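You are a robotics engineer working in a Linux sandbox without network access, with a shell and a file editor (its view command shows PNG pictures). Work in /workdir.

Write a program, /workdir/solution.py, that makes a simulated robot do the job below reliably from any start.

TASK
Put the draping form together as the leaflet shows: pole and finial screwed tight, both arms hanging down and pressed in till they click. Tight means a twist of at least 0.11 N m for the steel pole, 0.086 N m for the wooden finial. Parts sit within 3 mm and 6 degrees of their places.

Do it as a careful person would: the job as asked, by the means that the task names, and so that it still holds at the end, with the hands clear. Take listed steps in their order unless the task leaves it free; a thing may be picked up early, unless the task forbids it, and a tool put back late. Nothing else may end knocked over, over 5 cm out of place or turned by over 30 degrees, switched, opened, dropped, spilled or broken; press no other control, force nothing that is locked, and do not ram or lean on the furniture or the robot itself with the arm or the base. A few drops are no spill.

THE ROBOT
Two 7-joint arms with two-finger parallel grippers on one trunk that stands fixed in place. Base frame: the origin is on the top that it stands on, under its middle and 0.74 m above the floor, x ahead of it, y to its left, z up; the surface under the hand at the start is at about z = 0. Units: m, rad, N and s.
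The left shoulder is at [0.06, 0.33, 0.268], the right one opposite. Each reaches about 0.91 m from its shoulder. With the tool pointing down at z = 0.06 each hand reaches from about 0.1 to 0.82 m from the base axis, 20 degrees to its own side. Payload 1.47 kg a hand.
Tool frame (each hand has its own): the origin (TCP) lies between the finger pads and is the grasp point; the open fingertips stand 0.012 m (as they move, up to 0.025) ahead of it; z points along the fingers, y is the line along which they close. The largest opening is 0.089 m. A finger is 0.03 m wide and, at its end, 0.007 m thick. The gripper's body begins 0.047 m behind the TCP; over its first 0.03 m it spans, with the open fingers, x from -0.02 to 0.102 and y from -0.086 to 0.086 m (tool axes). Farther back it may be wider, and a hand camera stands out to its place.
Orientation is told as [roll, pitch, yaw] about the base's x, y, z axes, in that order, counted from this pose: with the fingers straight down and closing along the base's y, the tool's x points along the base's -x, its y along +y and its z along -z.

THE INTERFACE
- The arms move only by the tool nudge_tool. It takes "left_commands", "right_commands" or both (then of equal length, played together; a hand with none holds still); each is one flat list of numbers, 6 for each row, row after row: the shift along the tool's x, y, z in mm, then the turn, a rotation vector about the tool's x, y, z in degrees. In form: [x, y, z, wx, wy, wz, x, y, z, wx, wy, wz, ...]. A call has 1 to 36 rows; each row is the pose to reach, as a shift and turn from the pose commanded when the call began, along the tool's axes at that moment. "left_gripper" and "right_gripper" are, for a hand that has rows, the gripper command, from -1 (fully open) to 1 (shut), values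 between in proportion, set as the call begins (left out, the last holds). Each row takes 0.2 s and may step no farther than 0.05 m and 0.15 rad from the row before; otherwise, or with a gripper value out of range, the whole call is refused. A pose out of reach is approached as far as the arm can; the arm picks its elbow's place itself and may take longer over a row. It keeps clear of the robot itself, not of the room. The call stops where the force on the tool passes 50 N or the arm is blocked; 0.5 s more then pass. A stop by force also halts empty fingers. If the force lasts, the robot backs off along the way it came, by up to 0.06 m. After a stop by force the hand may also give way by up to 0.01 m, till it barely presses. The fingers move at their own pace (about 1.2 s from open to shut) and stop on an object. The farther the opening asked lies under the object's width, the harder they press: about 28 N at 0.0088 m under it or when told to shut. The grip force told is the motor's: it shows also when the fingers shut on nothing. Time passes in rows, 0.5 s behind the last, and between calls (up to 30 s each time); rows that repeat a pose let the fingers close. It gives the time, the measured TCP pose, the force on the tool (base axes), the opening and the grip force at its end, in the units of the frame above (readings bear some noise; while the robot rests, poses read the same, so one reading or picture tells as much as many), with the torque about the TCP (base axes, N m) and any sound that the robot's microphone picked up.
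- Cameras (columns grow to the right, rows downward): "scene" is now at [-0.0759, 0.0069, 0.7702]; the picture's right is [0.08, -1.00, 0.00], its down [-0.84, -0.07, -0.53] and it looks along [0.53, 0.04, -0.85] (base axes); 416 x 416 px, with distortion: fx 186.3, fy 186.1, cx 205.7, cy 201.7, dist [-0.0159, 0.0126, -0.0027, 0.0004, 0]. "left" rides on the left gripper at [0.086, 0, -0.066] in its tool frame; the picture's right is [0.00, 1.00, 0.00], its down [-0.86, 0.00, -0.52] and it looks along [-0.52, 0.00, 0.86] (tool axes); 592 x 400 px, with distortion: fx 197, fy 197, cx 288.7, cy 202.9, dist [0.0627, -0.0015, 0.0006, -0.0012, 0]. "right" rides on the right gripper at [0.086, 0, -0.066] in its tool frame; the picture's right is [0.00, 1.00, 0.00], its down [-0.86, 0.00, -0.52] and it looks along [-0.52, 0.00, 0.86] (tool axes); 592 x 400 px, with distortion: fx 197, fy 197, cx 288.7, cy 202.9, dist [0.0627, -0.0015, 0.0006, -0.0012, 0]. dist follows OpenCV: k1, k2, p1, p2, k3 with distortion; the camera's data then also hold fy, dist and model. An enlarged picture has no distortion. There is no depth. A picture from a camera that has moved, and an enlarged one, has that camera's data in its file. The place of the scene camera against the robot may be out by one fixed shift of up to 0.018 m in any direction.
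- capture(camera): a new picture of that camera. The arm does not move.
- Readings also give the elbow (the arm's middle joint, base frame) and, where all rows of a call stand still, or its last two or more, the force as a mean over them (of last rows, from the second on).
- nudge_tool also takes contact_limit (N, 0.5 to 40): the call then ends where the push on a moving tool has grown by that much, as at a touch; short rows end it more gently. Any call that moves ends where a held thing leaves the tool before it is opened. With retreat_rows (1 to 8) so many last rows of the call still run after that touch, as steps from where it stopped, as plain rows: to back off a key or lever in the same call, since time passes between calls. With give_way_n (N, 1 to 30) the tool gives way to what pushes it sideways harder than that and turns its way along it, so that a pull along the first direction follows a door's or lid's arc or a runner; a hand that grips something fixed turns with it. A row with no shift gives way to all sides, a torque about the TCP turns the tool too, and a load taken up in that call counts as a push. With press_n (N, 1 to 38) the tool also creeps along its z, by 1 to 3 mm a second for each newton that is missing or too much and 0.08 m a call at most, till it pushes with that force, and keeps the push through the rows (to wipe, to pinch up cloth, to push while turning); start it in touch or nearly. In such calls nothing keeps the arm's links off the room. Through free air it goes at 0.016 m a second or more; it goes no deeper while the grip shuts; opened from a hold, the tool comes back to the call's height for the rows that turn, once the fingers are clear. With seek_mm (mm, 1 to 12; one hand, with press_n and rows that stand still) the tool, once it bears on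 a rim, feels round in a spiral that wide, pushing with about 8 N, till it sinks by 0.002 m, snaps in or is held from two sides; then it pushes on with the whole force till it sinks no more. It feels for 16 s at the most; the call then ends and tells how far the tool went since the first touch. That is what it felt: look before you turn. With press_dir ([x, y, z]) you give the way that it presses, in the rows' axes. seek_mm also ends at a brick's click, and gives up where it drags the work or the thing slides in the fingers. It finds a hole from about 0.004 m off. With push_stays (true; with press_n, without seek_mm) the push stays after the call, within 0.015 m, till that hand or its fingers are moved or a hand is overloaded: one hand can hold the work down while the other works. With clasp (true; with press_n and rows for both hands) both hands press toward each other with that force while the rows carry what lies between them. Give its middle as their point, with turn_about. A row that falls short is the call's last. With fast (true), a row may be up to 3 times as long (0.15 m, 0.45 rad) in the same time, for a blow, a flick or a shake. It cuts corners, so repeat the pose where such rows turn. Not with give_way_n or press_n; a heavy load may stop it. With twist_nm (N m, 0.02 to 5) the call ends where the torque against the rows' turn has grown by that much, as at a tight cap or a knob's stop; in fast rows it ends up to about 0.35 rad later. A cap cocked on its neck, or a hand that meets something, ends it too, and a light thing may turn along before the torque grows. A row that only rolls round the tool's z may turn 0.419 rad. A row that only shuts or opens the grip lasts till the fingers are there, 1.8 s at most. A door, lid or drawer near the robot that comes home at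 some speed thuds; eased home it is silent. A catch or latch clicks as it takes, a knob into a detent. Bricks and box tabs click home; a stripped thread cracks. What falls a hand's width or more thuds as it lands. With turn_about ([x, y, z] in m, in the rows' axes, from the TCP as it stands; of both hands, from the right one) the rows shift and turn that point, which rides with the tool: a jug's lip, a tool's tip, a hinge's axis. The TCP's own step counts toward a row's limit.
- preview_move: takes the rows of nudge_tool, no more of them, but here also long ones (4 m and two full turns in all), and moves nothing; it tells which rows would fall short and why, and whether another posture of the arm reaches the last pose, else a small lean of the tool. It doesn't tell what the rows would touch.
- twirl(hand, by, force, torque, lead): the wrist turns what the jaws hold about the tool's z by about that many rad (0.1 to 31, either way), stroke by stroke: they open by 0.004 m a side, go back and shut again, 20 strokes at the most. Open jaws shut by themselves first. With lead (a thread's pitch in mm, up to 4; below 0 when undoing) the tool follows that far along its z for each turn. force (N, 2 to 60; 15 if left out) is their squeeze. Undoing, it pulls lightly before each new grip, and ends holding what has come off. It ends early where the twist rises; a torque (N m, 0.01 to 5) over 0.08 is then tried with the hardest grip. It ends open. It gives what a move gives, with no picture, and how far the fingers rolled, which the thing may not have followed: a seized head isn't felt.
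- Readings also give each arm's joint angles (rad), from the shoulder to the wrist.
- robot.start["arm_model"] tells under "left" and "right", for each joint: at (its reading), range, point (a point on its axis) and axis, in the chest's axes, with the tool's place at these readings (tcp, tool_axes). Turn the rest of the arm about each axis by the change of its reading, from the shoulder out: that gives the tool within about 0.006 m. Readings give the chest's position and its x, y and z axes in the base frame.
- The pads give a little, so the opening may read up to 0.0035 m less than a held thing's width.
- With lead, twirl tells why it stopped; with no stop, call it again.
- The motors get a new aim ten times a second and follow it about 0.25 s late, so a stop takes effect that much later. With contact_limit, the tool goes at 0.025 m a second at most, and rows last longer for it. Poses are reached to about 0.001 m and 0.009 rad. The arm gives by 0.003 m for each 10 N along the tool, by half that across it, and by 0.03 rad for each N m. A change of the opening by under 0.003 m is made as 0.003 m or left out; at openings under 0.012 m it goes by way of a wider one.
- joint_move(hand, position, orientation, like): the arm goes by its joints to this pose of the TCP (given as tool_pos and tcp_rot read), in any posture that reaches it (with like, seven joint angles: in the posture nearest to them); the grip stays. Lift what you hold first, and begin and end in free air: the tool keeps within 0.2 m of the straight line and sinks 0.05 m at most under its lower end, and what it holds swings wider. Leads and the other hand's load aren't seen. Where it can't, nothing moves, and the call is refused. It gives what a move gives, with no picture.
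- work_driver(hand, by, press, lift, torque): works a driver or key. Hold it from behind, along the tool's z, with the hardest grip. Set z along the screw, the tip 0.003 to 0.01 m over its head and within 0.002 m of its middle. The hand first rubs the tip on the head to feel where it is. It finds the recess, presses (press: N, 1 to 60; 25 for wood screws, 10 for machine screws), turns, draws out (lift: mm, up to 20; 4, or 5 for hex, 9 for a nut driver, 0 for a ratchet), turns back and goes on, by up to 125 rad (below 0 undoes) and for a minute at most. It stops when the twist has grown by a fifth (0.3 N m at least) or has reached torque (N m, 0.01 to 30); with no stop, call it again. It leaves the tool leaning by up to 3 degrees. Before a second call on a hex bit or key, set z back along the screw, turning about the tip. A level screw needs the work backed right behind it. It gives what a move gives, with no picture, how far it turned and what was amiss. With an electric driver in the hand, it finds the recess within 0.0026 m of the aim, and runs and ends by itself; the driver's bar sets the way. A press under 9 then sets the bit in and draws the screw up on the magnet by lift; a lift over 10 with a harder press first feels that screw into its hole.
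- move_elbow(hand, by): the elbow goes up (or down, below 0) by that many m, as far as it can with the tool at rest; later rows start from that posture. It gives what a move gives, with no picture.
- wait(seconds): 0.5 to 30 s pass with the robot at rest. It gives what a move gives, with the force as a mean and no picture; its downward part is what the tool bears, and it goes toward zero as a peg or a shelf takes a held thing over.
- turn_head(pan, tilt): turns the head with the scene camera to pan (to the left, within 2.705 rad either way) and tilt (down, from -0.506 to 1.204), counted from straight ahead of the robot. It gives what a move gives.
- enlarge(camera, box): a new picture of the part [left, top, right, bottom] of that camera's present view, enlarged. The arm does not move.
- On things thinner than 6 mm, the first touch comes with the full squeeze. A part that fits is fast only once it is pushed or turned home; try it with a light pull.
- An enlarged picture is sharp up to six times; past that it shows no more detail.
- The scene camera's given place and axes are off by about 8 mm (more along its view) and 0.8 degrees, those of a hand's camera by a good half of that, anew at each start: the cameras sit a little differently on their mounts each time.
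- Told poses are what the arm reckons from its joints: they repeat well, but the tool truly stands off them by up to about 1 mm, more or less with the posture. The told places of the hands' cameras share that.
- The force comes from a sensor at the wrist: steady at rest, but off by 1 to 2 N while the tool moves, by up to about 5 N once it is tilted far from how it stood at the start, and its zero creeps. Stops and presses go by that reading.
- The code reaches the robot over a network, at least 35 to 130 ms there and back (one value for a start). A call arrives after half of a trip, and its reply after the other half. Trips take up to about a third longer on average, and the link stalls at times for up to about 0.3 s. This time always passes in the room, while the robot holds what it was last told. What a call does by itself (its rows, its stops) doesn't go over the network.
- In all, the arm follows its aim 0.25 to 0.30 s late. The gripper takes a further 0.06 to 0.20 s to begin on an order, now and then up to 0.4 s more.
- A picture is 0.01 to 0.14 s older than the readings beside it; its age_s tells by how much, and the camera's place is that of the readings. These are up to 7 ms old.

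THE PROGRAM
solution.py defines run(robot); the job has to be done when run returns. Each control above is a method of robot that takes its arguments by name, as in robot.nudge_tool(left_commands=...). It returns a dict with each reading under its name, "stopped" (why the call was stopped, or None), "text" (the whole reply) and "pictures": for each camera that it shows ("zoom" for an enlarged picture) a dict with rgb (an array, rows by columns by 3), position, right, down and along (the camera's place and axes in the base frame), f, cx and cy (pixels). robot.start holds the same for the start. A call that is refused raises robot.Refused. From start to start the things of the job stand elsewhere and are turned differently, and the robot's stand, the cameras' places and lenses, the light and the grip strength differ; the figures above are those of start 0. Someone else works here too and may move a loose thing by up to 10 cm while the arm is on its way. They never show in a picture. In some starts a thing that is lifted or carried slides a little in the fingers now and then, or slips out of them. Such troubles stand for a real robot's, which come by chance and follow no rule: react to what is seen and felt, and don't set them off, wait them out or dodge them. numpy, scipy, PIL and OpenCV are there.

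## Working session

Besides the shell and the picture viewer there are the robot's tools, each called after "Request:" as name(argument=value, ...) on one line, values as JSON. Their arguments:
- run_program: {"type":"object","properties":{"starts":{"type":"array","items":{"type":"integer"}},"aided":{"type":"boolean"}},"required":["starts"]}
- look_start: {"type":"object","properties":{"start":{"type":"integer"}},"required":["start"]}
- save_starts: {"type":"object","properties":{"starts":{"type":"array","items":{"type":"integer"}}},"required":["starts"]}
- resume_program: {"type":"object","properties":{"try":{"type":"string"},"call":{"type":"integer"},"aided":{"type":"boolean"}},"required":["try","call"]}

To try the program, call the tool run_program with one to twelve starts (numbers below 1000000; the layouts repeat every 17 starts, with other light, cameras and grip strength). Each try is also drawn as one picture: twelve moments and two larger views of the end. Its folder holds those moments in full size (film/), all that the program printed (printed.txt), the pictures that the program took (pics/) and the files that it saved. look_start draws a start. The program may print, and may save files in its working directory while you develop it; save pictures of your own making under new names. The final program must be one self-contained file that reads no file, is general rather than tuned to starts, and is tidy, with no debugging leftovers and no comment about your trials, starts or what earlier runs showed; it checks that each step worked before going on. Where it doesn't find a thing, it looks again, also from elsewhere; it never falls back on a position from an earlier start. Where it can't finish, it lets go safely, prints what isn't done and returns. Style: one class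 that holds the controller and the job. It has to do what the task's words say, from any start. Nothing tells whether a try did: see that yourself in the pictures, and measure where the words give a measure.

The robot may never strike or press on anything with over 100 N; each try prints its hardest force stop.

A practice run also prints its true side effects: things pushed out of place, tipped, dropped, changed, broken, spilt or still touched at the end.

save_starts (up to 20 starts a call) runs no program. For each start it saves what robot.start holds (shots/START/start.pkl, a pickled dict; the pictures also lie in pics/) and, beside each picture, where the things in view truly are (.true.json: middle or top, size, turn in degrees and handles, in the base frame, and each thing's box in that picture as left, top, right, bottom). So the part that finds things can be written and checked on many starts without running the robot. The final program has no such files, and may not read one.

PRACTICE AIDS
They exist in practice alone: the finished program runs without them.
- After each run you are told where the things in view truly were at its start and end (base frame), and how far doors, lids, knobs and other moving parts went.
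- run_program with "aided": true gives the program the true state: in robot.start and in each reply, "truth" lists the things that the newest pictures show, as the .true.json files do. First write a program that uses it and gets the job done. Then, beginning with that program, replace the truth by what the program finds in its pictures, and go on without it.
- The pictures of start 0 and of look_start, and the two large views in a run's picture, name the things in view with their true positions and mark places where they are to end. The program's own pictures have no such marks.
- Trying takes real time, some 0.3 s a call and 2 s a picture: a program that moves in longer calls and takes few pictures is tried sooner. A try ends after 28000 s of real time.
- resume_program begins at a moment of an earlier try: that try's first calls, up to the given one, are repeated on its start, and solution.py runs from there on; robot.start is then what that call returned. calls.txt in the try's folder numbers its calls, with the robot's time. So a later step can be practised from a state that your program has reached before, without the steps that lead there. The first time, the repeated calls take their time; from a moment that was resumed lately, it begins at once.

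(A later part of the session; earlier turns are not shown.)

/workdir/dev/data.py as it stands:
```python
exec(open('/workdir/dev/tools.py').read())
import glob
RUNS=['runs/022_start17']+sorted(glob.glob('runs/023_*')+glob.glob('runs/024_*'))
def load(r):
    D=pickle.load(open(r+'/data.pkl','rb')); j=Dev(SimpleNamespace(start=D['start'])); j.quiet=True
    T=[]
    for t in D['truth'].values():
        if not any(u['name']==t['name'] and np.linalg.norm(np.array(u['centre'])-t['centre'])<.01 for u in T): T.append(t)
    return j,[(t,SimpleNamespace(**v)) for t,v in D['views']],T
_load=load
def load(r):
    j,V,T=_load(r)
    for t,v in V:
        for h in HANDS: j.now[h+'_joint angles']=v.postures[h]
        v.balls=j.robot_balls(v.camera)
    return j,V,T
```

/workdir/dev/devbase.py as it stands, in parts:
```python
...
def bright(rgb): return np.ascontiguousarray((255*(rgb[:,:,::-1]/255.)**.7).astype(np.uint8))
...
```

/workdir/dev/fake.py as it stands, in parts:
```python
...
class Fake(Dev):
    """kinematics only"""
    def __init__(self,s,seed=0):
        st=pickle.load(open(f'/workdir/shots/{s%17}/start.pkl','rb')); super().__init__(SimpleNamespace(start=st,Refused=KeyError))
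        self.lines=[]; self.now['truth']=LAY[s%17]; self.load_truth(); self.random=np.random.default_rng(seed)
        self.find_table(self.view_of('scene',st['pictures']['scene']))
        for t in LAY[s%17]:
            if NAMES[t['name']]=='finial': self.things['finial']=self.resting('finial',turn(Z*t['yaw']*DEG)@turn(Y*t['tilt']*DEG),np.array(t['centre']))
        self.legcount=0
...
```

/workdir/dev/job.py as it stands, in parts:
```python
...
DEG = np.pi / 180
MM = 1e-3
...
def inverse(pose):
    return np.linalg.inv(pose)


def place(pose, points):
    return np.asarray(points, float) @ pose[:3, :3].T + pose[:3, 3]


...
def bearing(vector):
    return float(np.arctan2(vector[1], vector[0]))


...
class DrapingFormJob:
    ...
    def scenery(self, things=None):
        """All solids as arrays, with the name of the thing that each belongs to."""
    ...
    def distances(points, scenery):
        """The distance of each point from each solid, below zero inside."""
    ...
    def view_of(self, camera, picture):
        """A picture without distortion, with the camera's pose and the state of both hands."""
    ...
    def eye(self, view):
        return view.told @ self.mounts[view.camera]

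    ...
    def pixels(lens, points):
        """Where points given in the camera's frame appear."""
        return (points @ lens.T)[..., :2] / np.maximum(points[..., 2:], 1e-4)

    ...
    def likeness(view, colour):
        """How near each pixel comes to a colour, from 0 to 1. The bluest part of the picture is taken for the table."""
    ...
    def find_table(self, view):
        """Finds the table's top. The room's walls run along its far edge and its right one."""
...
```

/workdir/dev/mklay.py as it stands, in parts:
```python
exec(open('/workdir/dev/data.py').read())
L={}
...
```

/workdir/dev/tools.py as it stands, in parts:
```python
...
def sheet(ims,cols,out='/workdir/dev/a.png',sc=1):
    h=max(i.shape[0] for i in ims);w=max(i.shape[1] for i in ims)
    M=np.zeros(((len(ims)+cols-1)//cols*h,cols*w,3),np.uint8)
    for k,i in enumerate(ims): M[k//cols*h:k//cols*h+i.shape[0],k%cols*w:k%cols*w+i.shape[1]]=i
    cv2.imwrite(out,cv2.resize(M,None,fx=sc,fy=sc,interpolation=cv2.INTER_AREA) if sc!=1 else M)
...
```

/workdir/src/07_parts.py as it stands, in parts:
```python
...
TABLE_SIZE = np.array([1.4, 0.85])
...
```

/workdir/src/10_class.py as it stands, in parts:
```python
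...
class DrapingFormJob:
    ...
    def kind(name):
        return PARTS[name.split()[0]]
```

View /workdir/dev/a.png

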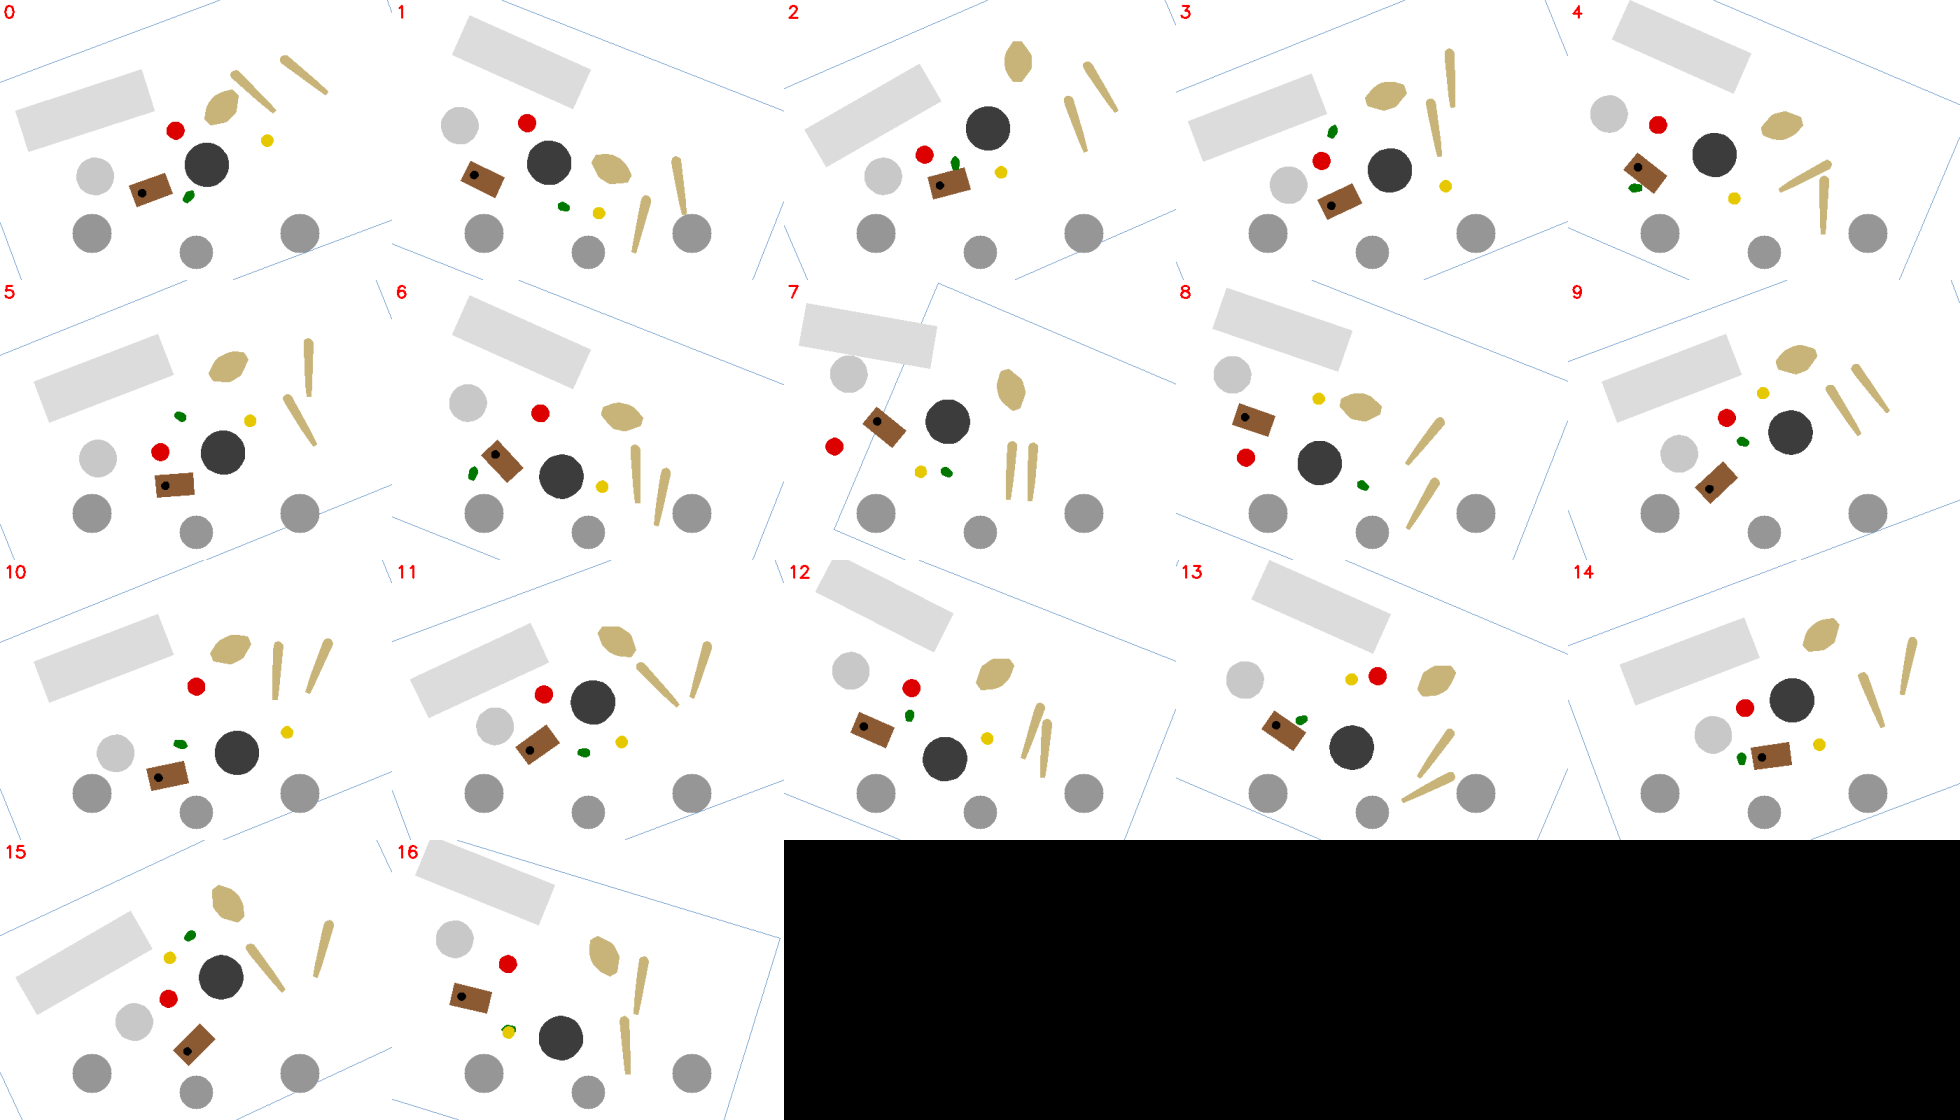

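```bash
cd /workdir; cat > dev/t16.py <<'E'
exec(open('/workdir/dev/data.py').read())
ims=[]; out=[]
S=[(s,pickle.load(open(f'/workdir/shots/{s}/start.pkl','rb'))) for s in range(17)]+[(int(r[-2:]),pickle.load(open(r+'/data.pkl','rb'))['start']) for r in RUNS]
for s,st in sorted(S,key=lambda a:a[0]%17):
    j=Dev(SimpleNamespace(start=st)); v=j.view_of('scene',st['pictures']['scene']); j.find_table(v)
    out.append('%d: %.0f %.2f %.2f'%(s,bearing(j.table[:3,0])/DEG,*j.table[:2,3]))
    im=bright(v.rgb); L=j.likeness(v,'table'); im[...,2]=np.maximum(im[...,2],(L*200).astype(np.uint8))
    C=np.array([(-1,-1),(1,-1),(1,1),(-1,1)])*TABLE_SIZE/2
    P=np.concatenate([np.linspace(a,b,60) for a,b in zip(C,np.roll(C,1,0))]); P=place(inverse(j.eye(v))@j.table,np.c_[P,0*P[:,0]])
    for u in j.pixels(v.lens,P[P[:,2]>.05]): cv2.circle(im,tuple(u.astype(int)),1,(0,255,255),-1)
    cv2.putText(im,str(s),(5,30),0,1,(0,0,255),2); ims.append(im)
print(' | '.join(out)); sheet(ims,8,sc=.55)
E
python3 dev/t16.py
cat > dev/t17.py <<'E'
exec(open('/workdir/dev/fake.py').read().split("if __name__")[0])
for s in range(17):
    j=Fake(s); o=[]
    for n in ('finial','plate','ring','arm 1','arm 2'):
        sc=j.scenery({n:None}); d=j.distances(place(j.things[n],j.kind(n).points),sc).min(0); d[sc.names=='table']=9
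        o.append('%s-%s %.0f'%(n,sc.names[d.argmin()],d.min()/MM))
    print(s,' | '.join(o))
E
python3 dev/t17.py
```

```text
0: -70 0.33 -0.04 | 17: -66 0.36 -0.03 | 1: -112 0.27 0.09 | 18: -110 0.27 0.12 | 2: -66 0.34 -0.03 | 19: -66 0.35 -0.02 | 3: -68 0.30 0.00 | 20: -66 0.31 0.01 | 4: -113 0.34 0.15 | 21: -112 0.31 0.18 | 5: -68 0.35 0.00 | 22: -66 0.33 -0.02 | 6: -112 0.29 0.08 | 23: -114 0.26 0.07 | 7: -113 0.12 -0.35 | 24: -110 0.30 0.15 | 8: -112 0.32 0.14 | 25: -113 0.30 0.14 | 9: -70 0.33 -0.03 | 10: -68 0.34 -0.02 | 27: -70 0.33 0.02 | 11: -70 0.33 -0.03 | 12: -112 0.32 0.13 | 29: -113 0.31 0.15 | 13: -113 0.33 0.06 | 30: -112 0.32 0.03 | 14: -70 0.36 -0.12 | 31: -68 0.35 -0.10 | 15: -65 0.33 -0.02 | 32: -65 0.37 -0.07 | 16: -107 0.29 0.18 | 33: -112 0.30 0.15
0 finial-foot 25 | plate-arm 2 67 | ring-foot 49 | arm 1-arm 2 115 | arm 2-torso 35
1 finial-foot 61 | plate-room 54 | ring-foot 47 | arm 1-arm 2 85 | arm 2-torso 76
2 finial-block 0 | plate-foot 56 | ring-block 46 | arm 1-arm 2 82 | arm 2-arm 1 82
3 finial-leaflet 44 | plate-arm 2 79 | ring-cage 44 | arm 1-arm 2 48 | arm 2-arm 1 44
4 finial-block 3 | plate-foot 63 | ring-cage 73 | arm 1-arm 2 14 | arm 2-arm 1 13
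5 finial-ring 88 | plate-foot 44 | ring-block 46 | arm 1-arm 2 44 | arm 2-arm 1 41
6 finial-block 38 | plate-foot 44 | ring-leaflet 86 | arm 1-arm 2 49 | arm 2-torso 48
7 finial-plate 46 | plate-finial 43 | ring-block 88 | arm 1-arm 2 40 | arm 2-arm 1 38
8 finial-foot 66 | plate-torso 59 | ring-block 58 | arm 1-room 54 | arm 2-arm 1 83
9 finial-ring 47 | plate-foot 64 | ring-finial 44 | arm 1-arm 2 76 | arm 2-arm 1 75
10 finial-block 39 | plate-foot 83 | ring-torso 78 | arm 1-arm 2 85 | arm 2-torso 81
11 finial-block 66 | plate-foot 67 | ring-leaflet 59 | arm 1-arm 2 37 | arm 2-arm 1 39
12 finial-ring 41 | plate-foot 60 | ring-finial 38 | arm 1-arm 2 10 | arm 2-arm 1 11
13 finial-block 8 | plate-ring 38 | ring-plate 38 | arm 1-arm 2 23 | arm 2-arm 1 24
14 finial-block 21 | plate-block 77 | ring-cage 46 | arm 1-arm 2 77 | arm 2-arm 1 76
15 finial-plate 58 | plate-leaflet 45 | ring-cage 45 | arm 1-arm 2 95 | arm 2-foot 46
16 finial-plate -4 | plate-finial -6 | ring-block 75 | arm 1-arm 2 22 | arm 2-arm 1 20
```

View /workdir/dev/a.png

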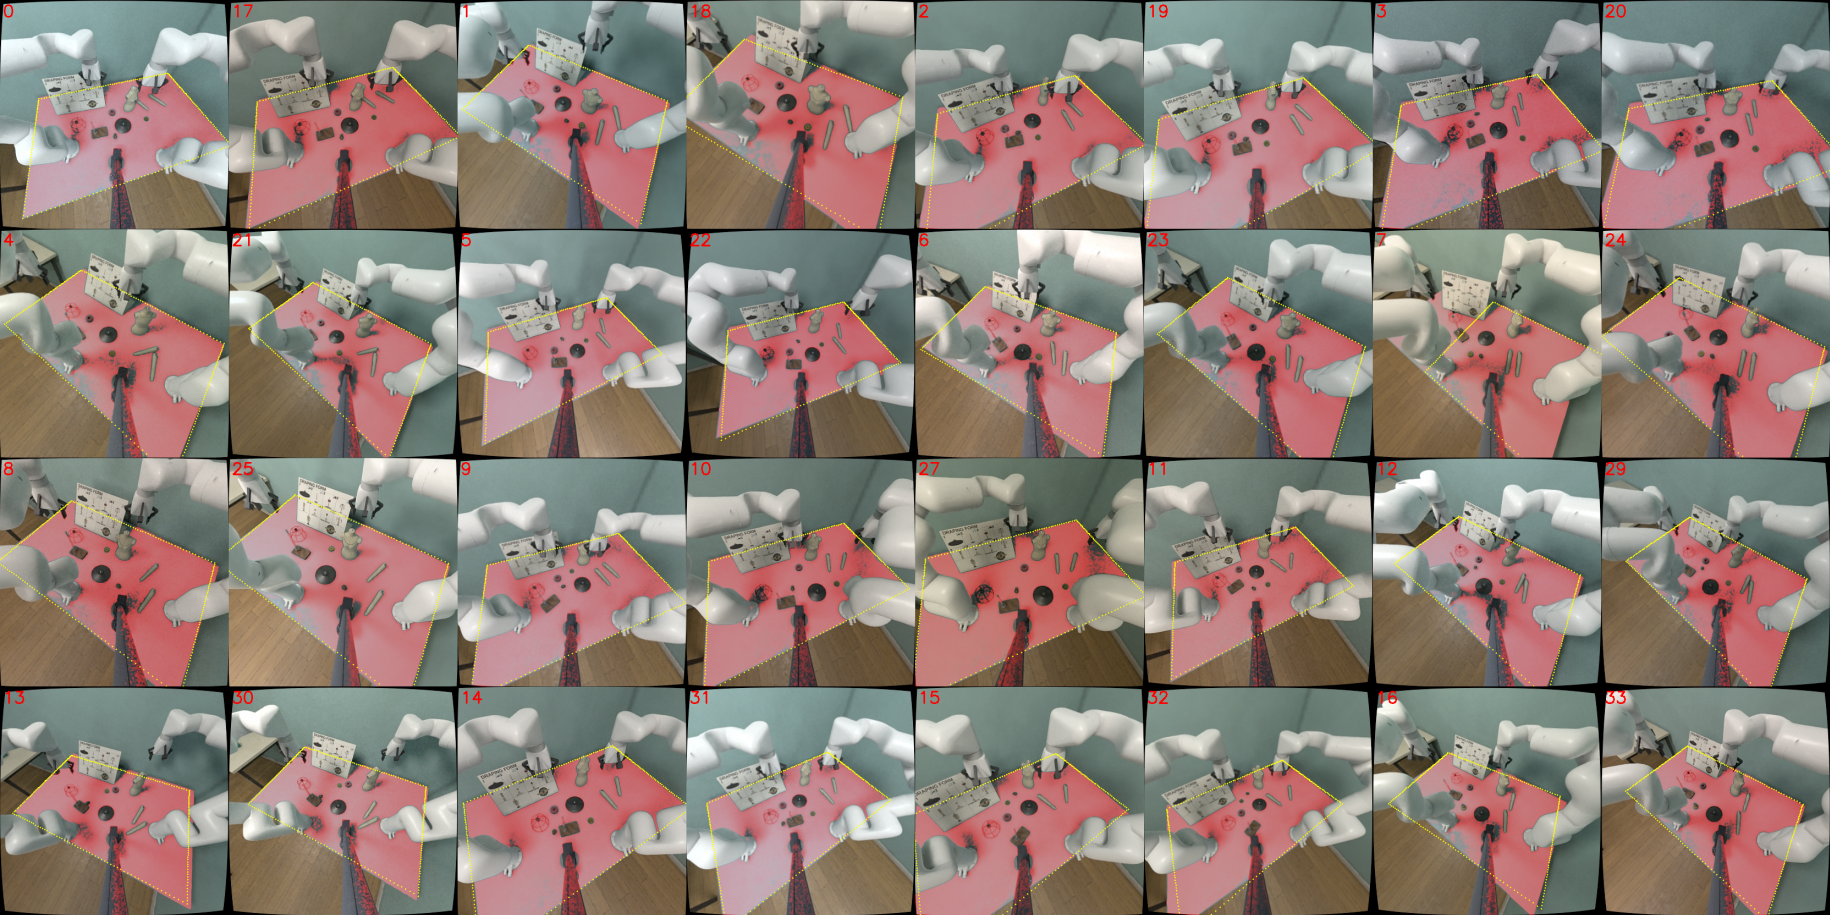

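```bash
cd /workdir; wc -l src/*.py; cat src/00_head.py src/05_shapes.py src/07_parts.py src/10_class.py
```

```text
   114 src/00_head.py
    38 src/05_shapes.py
   157 src/07_parts.py
    33 src/10_class.py
   433 src/20_robot.py
   299 src/30_vision.py
   268 src/35_finding.py
   259 src/40_handling.py
   238 src/60_job.py
   191 src/70_arms.py
    49 src/80_run.py
  2079 total
"""Puts the draping form together: pole, pincushion, cage, torso, neck plate, finial and both arms."""
from types import SimpleNamespace

import cv2
import numpy as np
from scipy import ndimage
from scipy.spatial.transform import Rotation

HANDS = ('left', 'right')
OTHER = {'left': 'right', 'right': 'left'}
X, Y, Z = np.eye(3)
DEG = np.pi / 180
MM = 1e-3
FULL_OPENING = 0.089


# Poses are 4 x 4 matrices; lengths are in metres and angles in radians.

def unit(vector):
    vector = np.asarray(vector, float)
    return vector / np.maximum(np.linalg.norm(vector, axis=-1, keepdims=True), 1e-12)


def shift(*offset):
    pose = np.eye(4)
    pose[:3, 3] = offset[0] if len(offset) == 1 else offset
    return pose


def turn(rotation_vector):
    pose = np.eye(4)
    pose[:3, :3] = Rotation.from_rotvec(np.array(rotation_vector, float)).as_matrix()
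    return pose


def frame(origin, z_axis, y_hint):
    """The pose with this origin and z axis whose y axis lies nearest to the hint."""
    pose = shift(origin)
    pose[:3, 2] = unit(z_axis)
    pose[:3, 0] = unit(np.cross(y_hint, pose[:3, 2]))
    pose[:3, 1] = np.cross(pose[:3, 2], pose[:3, 0])
    return pose


def inverse(pose):
    return np.linalg.inv(pose)


def place(pose, points):
    return np.asarray(points, float) @ pose[:3, :3].T + pose[:3, 3]


def rotation_vector(pose):
    return Rotation.from_matrix(pose[..., :3, :3]).as_rotvec()


def heading(angle):
    return np.array([np.cos(angle), np.sin(angle), 0.0])


def bearing(vector):
    return float(np.arctan2(vector[1], vector[0]))


def angle_between(first, second):
    return float(np.arccos(np.clip(unit(first) @ unit(second), -1, 1)))


def blend(first, second, share):
    """The pose that share of the straight way from the first pose to the second."""
    step = inverse(first) @ second
    return first @ shift(step[:3, 3] * share) @ turn(rotation_vector(step) * share)


def cylinder(low, high, radius, pose=np.eye(4)):
    """A solid for collision checks: its pose, half sizes and the rounding of its upright edges."""
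    return pose @ shift(0, 0, (low + high) / 2), (0, 0, (high - low) / 2), radius


def box(low, high, pose=np.eye(4)):
    low, high = np.array(low, float), np.array(high, float)
    return pose @ shift((low + high) / 2), tuple((high - low) / 2), 0


def fingertip_reach(opening):
    """How far the fingertips stand ahead of the TCP; they swing forward as they close."""
    return 0.012 + 0.055 * (np.sqrt(1 - ((opening / 2 - 0.009) / 0.055) ** 2) - 0.764)


FINGERS_DOWN = np.diag([-1.0, 1.0, -1.0, 1.0])
HAND_CAMERA = frame((0.086, 0, -0.066), (-0.5183, 0, 0.8552), (-0.8552, 0, -0.5183))

# The right arm as balls (link, x, y, z, radius), stretched upward and counted from its shoulder.
ARM_BALLS = np.array([
    (0, 0, 0, -.24, .064), (0, 0, 0, -.16, .052), (1, 0, 0, -.08, .052), (1, 0, 0, 0, .06), (1, 0, .05, 0, .055),
    (2, 0, .097, 0, .058), (2, 0, .097, .06, .052), (2, 0, .095, .125, .056), (2, 0, .05, .135, .048),
    (2, 0, 0, .15, .052), (3, .005, 0, .22, .05), (3, .0525, 0, .293, .058), (4, .0525, -.075, .293, .056),
    (4, .015, -.08, .345, .05), (4, -.025, -.07, .39, .053), (4, -.025, 0, .41, .052), (5, -.025, 0, .47, .048),
    (5, -.025, -.005, .525, .048), (5, -.025, -.05, .575, .04), (5, -.025, -.06, .6355, .042),
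    (6, -.025, 0, .6355, .047), (6, -.065, 0, .655, .05), (6, -.101, 0, .635, .047), (6, -.101, 0, .69, .045)])

# The gripper's body, camera and fittings as balls (x, y, z, radius) in the tool frame.
HAND_BALLS = np.array(
    [(0, y, -.067, .027) for y in (-.028, 0, .028)] + [(0, y, -.098, .033) for y in (-.022, .022)]
    + [(0, y, -.132, .038) for y in (-.014, .014)] + [(0, y, -.165, .04) for y in (-.012, .012)]
    + [(.091, 0, -.08, .019), (.07, 0, -.096, .011), (.05, 0, -.11, .012)]
    + [(-.044, y, z, .015) for y in (-.008, .008) for z in (-.088, -.107)])

# The post that carries the head.
POST = [cylinder(0, .09, .055), box((-.16, -.036, .08), (.062, .036, .11)),
        box((-.018, -.018, 0), (.018, .018, .66), shift(0, 0, .1) @ turn(-Y * 13.5 * DEG)),
        box((-.22, -.08, .68), (-.04, .08, .86))]



def loft(rings, crease=30 * DEG):
    """A skin over closed rings of points: its triangles, and its edges with the normals on either side."""
    rings = np.asarray(rings, float)
    after = np.roll(rings, -1, axis=1)
    normals = unit(np.cross(after[1:] - rings[:-1], rings[1:] - after[:-1]))
    triangles = np.concatenate([np.stack([rings[:-1], after[:-1], after[1:]], 2),
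                                np.stack([rings[:-1], after[1:], rings[1:]], 2)]).reshape(-1, 3, 3)
    edges = np.concatenate([np.stack([rings[1:-1], after[1:-1], normals[:-1], normals[1:]], 2),
                            np.stack([rings[:-1], rings[1:], np.roll(normals, 1, axis=1), normals], 2)]).reshape(-1, 4, 3)
    return SimpleNamespace(triangles=triangles, edges=edges,
                           sharp=(edges[:, 2] * edges[:, 3]).sum(axis=1) < np.cos(crease))


def lathe(profile, pose=np.eye(4), sides=32, crease=30 * DEG):
    """A turned shape from (radius, height) pairs in mm, listed from the bottom outward and up."""
    angles = np.arange(sides) * 2 * np.pi / sides
    return loft([place(pose, np.c_[radius * np.cos(angles), radius * np.sin(angles), np.full(sides, height)] * MM)
                 for radius, height in profile], crease)


def slab(low, high, pose=np.eye(4)):
    """A box between two corners given in mm."""
    corners = np.array([(low[0], low[1]), (high[0], low[1]), (high[0], high[1]), (low[0], high[1])], float)
    middle = np.tile(corners.mean(axis=0), (4, 1))
    return loft([place(pose, np.c_[ring, np.full(4, height)] * MM)
                 for ring, height in ((middle, low[2]), (corners, low[2]), (corners, high[2]), (middle, high[2]))])


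def joined(*skins):
    return SimpleNamespace(**{field: np.concatenate([getattr(skin, field) for skin in skins])
                              for field in ('triangles', 'edges', 'sharp')})

def moved(skin, pose):
    edges = np.concatenate([place(pose, skin.edges[:, :2]), skin.edges[:, 2:] @ pose[:3, :3].T], axis=1)
    return SimpleNamespace(triangles=place(pose, skin.triangles), edges=edges, sharp=skin.sharp)


def rod(start, end, radius):
    start, end = np.array(start, float), np.array(end, float)
    length = np.linalg.norm(end - start)
    return lathe([(radius, 0), (radius, length)], frame(start * MM, end - start, (.3, 1, 0)), sides=6, crease=np.pi)


def hoop(radius, height, across, upward, sides=32):
    angles = np.arange(10) * np.pi / 4
    return lathe(np.c_[radius + across * np.cos(angles), height + upward * np.sin(angles)], sides=sides, crease=np.pi)


def torso_body():
    """The torso's skin: oval sections with the bust on the side of -y."""
    angles = np.arange(36) * np.pi / 18
    rings = []
    for z, width, depth in (
            (0, 0, 0), (0, 55.8, 39.4), (20, 57.7, 40.7), (40, 54.2, 37.9), (60, 48.1, 33.3), (85, 39.8, 27.1),
            (100, 40.1, 27.8), (120, 44.5, 31), (131, 46.9, 32.6), (142, 48.8, 34.2), (153, 50.2, 34.9),
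            (165, 51.7, 32.9), (185, 52.3, 26.4), (200, 50.8, 21.5), (209, 39, 18.6), (215, 24.6, 18.4),
            (221, 18, 17.9), (230, 17.3, 17.3), (245.3, 17, 17), (245.3, 0, 0)):
        x, y = width * np.cos(angles), depth * np.sin(angles)
        bust = 12.6 * np.exp(-((np.abs(x) - 20.2) / 14.75) ** 2 - ((z - 142.7) / 17.55) ** 2)
        rings.append(np.c_[x, y - bust * (y < 0), np.full(len(x), z)] * MM)
    return loft(rings, 50 * DEG)


def circle_of_balls(count, distance, height, radius):
    return [(*(distance * heading(2 * np.pi * index / count) + height * Z), radius) for index in range(count)]


def part(skins, solids, balls=(), colour='steel', grain=3, rests=(np.eye(4),), period=360):
    """A thing: its looks, its solids for keeping clear of it, and balls round it for when it is carried.

    The grain is how finely it is searched for, in mm. It can come to rest in the attitudes of rests, and
    upright it looks the same again after a turn by the period, in degrees."""
    skin = joined(*skins)
    points = np.unique(skin.triangles.reshape(-1, 3).round(4), axis=0)
    first, second, third = skin.triangles.transpose(1, 0, 2)
    areas = np.linalg.norm(np.cross(second - first, third - first), axis=1)
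    random = np.random.default_rng(0)
    chosen = skin.triangles[random.choice(len(areas), 48, p=areas / areas.sum())]
    middle = (points.min(axis=0) + points.max(axis=0)) / 2
    return SimpleNamespace(
        skin=skin, solids=solids, balls=balls, colour=colour, grain=grain * MM, rests=rests, period=period * DEG,
        points=points, middle=middle, radius=np.linalg.norm(points - middle, axis=1).max(),
        samples=np.einsum('nk,nka->na', random.dirichlet((1, 1, 1), 48), chosen))


def tipped(*angles):
    return [turn(Y * angle * DEG) for angle in angles]


# Colours as the logarithms of red over green, blue over green and green, less those of the table; and their spreads.
COLOURS = {
    'table': ((0, 0, -.1), (.055, .035, .45)), 'linen': ((.21, -.28, .1), (.11, .06, .45)),
    'paper': ((.21, -.14, .35), (.055, .04, .3)), 'wood': ((.47, -.36, -.55), (.12, .14, .55)),
    'brass': ((.44, -1.15, -.1), (.14, .28, .7)), 'velvet': ((1.05, 0, -.85), (.25, .13, .5)),
    'iron': ((.15, -.1, -1), (.07, .06, .4)), 'steel': ((.1, -.06, -.4), (.1, .07, .7))}

TABLE_SIZE = np.array([1.4, 0.85])
LEAN = shift(0, -.0965, 0) @ turn(-X * 27 * DEG)
SOCKETS = [turn(Z * side) @ frame((.064, 0, .186), -X, Y) for side in (0, np.pi)]
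LIMB = shift(0, 0, -.0129) @ turn(Y * 86.8 * DEG)
PARTS = {
    'foot': part(
        [lathe([(0, 0), (69.5, 0), (69.5, 6.5), (46.3, 13.6), (20.6, 18.4), (18.3, 22.2), (15.1, 29.7), (0, 29.7)],
               sides=48, crease=50 * DEG), lathe([(4, 29.7), (4, 39), (3, 42.5), (0, 42.5)], sides=16, crease=50 * DEG)],
        [cylinder(0, .012, .07), cylinder(0, .018, .05), cylinder(0, .043, .02)], colour='iron', grain=5, period=0),
    'pole': part(
        [lathe([(0, 0), (12.4, 0), (12.4, 15), (7.5, 15), (7.5, 124.5), (5, 124.5), (5, 202.8), (3.5, 205.3), (0, 205.3)],
               sides=24, crease=50 * DEG)],
        [cylinder(0, .015, .0125), cylinder(0, .125, .0075), cylinder(0, .206, .005)],
        [(0, 0, .01, .014)] + [(0, 0, z, .009) for z in np.arange(.035, .2, .02)], rests=tipped(0, 92.3), period=0),
    'ring': part(
        [lathe([(9, 7), (9, 0), (27.1, 0), (27.1, 7), (9, 7)]), hoop(18.1, 13.4, 9.4, 10.9)],
        [cylinder(0, .024, .0275)], circle_of_balls(8, .016, .012, .013), 'velvet', rests=tipped(0, 180), period=0),
    'cage': part(
        [lathe([(5.6, 70), (5.6, 62.2), (12.1, 62.2), (12.1, 78), (6.8, 78), (5.6, 76.8), (5.6, 70)], sides=24, crease=40 * DEG),
         hoop(46.6, 57.5, 2, 2), hoop(56.8, 1.9, 2, 2)]
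        + [rod(inner * heading(angle) + high * Z, outer * heading(angle) + low * Z, 1.9)
           for angle in np.arange(6) * np.pi / 3 for inner, high, outer, low in ((11, 66.2, 46.6, 57.5), (46.6, 57.5, 56.8, 1.9))],
        [cylinder(0, .03, .059), cylinder(0, .062, .053), cylinder(0, .078, .0125)],
        circle_of_balls(10, .041, .014, .02) + circle_of_balls(8, .033, .046, .02), period=60),
    'plate': part(
        [lathe([(3.5, 4), (3.5, 0), (18.6, 0), (16.5, 8.3), (15.8, 9), (4.1, 9), (3.5, 8.4), (3.5, 4)], crease=35 * DEG)],
        [cylinder(0, .009, .0187)], circle_of_balls(6, .012, .005, .008), 'brass', 2, tipped(0, 180), 0),
    'finial': part(
        [lathe([(3.4, 8), (3.4, 1), (4.1, 0), (9, 0), (9.6, .6), (7, 10.1), (12, 16), (13.55, 23.1), (11.6, 31.1),
                (7, 35.5), (3.85, 38.6), (2, 41.3), (0, 41.8)], crease=42 * DEG)],
        [cylinder(0, .042, .007), cylinder(0, .01, .0096), cylinder(.014, .034, .0136)],
        [(0, 0, .006, .011), (0, 0, .025, .017)], 'wood', 2, tipped(0, 80, 133), 0),
    'torso': part(
        [torso_body(), lathe([(2.9, 245.3), (2.9, 260.5), (1.6, 262), (0, 262)], sides=12, crease=60 * DEG)]
        + [lathe([(0, 8), (4.25, 8), (4.25, 1), (5, 0), (13.6, 0), (14.2, 2), (16.5, 8), (16.5, 22)], socket) for socket in SOCKETS],
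        [(shift(0, 0, .03), (.017, 0, .03), .041), (shift(0, 0, .09), (.014, 0, .03), .033),
         (shift(0, -.005, .145), (.014, 0, .027), .041), (shift(0, 0, .191), (.042, 0, .02), .028),
         cylinder(.2, .246, .0185), cylinder(.24, .262, .003)],
        [(x, 0, z, radius) for side in (-1, 1) for x, z, radius in (
            (side * .02, .04, .042), (side * .012, .09, .033), (side * .015, .14, .045), (side * .04, .187, .03))]
        + [(0, 0, .232, .023)] + [(1.7 * x, y, z, r) for x, y, z, r in circle_of_balls(8, .024, .014, .018)],
        'linen', 6),
    'arm': part(
        [lathe([(0, -169), (6.85, -169), (9.6, -130), (10.75, -105), (10.5, -85), (12.05, -45), (13.2, -15), (13.2, 2),
                (11.4, 9), (7.7, 13), (0, 15.8)], LIMB, sides=24, crease=50 * DEG),
         lathe([(10.8, -4.1), (10.8, 0), (4, 0), (4, 7.7), (2.8, 9.1), (0, 9.1)], sides=20, crease=50 * DEG)],
        [cylinder(-.085, .016, .0133, LIMB), cylinder(-.169, -.085, .011, LIMB), cylinder(-.004, .009, .006)],
        [(*place(LIMB, (0, 0, z)), .014) for z in np.linspace(-.16, .003, 9)] + [(0, 0, .003, .008)], 'linen', 5,
        [turn(Y * -2.1 * DEG) @ turn(X * roll * DEG) @ turn(Y * 3.2 * DEG) for roll in (-30, 30)]),
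    'block': part([slab((-60, -35, 0), (60, 35, 16))], [box((-.06, -.035, 0), (.06, .035, .016)),
                                                       box((-.04, -.01, 0), (.045, .01, .03))], colour='wood', grain=4, period=180),
    'leaflet': part([slab((-210, 0, 0), (210, 2, 297), LEAN)],
                    [box((-.21, 0, 0), (.21, .02, .297), LEAN), box((-.21, .02, 0), (.21, .097, .22))],
                    colour='paper', grain=14),
}
THINGS = ('foot', 'leaflet', 'torso', 'block', 'pole', 'cage', 'ring', 'finial', 'plate', 'arm 1', 'arm 2')
TOP_HEAVY = ('pole', 'torso')
VANTAGES = (('scene', None), ('left', (.2, .08, 0)), ('left', (.25, .32, 0)), ('left', (.45, .1, 0)),
            ('right', (.2, -.15, 0)), ('right', (.45, -.25, 0)))
FINIAL_TILTS = 0, 80 * DEG, 133 * DEG
LYING_ARM = frame((-.005, -.0764, .0237), (-.499, -.019, .866), (.867, 0, .499))


AROUND = np.arange(24) * np.pi / 12


def grip(height, width, depth, tilt=0, aside=0, turns=AROUND, penalty=0, at=np.eye(4)):
    """Ways to hold a thing, from all the sides in turns, at a point that lies depth behind the fingertips.

    The hand leans by tilt, camera up if that is positive; aside moves the point along the pads to their lower edge."""
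    tool = shift(0, 0, height) @ FINGERS_DOWN @ turn(Y * tilt * DEG) @ shift(
        aside * np.sign(tilt), 0, depth - fingertip_reach(width))
    return SimpleNamespace(tools=np.array([at @ turn(Z * angle) @ tool for angle in turns]), width=width, penalty=penalty)


GRIPS = {
    'pole': [grip(.2053, .010, .038)],
    'collar': [grip(.0105, .025, .005, tilt, .009) for tilt in (-42, -52, 60, 72)],
    'ring': [grip(.012, .054, .006, -41, .006), grip(.012, .054, .006, 61, .004)],
    'cage': [grip(.0735, .024, .0045, tilt, .008, AROUND[::4]) for tilt in (35, -35, 50)],
    'torso': [grip(.2453, .034, .022)] + [grip(.235, .034, .010, tilt, .004, penalty=1) for tilt in (30, -30)],
    'plate': [grip(.009, .036, .0075)],
    'finial': [grip(.023, .027, .015)],
    'stop': [grip(.187, 0, 0, side * tilt, -.015 * (tilt < 90), [np.pi * (side < 0)], at=turn(Z * angle) @ shift(.049, 0, 0))
             for tilt in (50, 70, 90) for side in (1, -1) for angle in AROUND if abs(np.sin(angle)) > 0.7],
    'neck': [grip(.2453 - abs(tilt) * 6e-5, .037, .011, tilt, turns=np.array([-90, 90]) * DEG + skew * DEG, penalty=abs(skew) / 15)
             for tilt in (0, 30, -30, 55, -55, 80, -80) for skew in (0, 15, -15, 30, -30)],
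    'shoulder': [grip(-.003, .026, .007, side * tilt, -.005 * np.cos(tilt * DEG), [np.pi * (side < 0)], (90 - tilt) / 20,
                      at=frame((0, 0, -.0129), X, Y)) for tilt in (90, 70, 50) for side in (1, -1)],
}

POLE_SHOULDER = 0.1095

# For each part of the stack: what it sits on and how high, and how far above its seat it meets that part's tip.
SEATS = {'pole': ('foot', .030, .0125), 'ring': ('pole', .015, .1903), 'cage': ('pole', .0623, .0808),
         'torso': ('pole', .1403, .065), 'plate': ('torso', .2453, .0167), 'finial': ('torso', .2543, .0077)}



class Setback(Exception):
    """A step did not work out as it should."""


class DrapingFormJob:
    """Sees, plans and moves both arms to put the draping form together."""

    def __init__(self, robot):
        self.robot = robot
        self.now = {key: value for key, value in robot.start.items() if key != 'pictures'}
        self.random = np.random.default_rng(0)
        self.arms = {hand: self.read_arm(hand) for hand in HANDS}
        self.aims = {hand: self.tool(hand) for hand in HANDS}
        self.mounts = {camera: np.eye(4) for camera in (*HANDS, 'scene')}
        self.lenses = dict(robot.start['pictures'])
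        self.things = {}
        self.form = ['foot']
        self.held = {hand: None for hand in HANDS}
        self.table = np.eye(4)
        self.walls = []
        self.lost = set()
        self.overviews = {}
        self.origins = {}
        self.berths = dict(self.aims)

    def note(self, *words):
        pass

    @staticmethod
    def kind(name):
        return PARTS[name.split()[0]]
```

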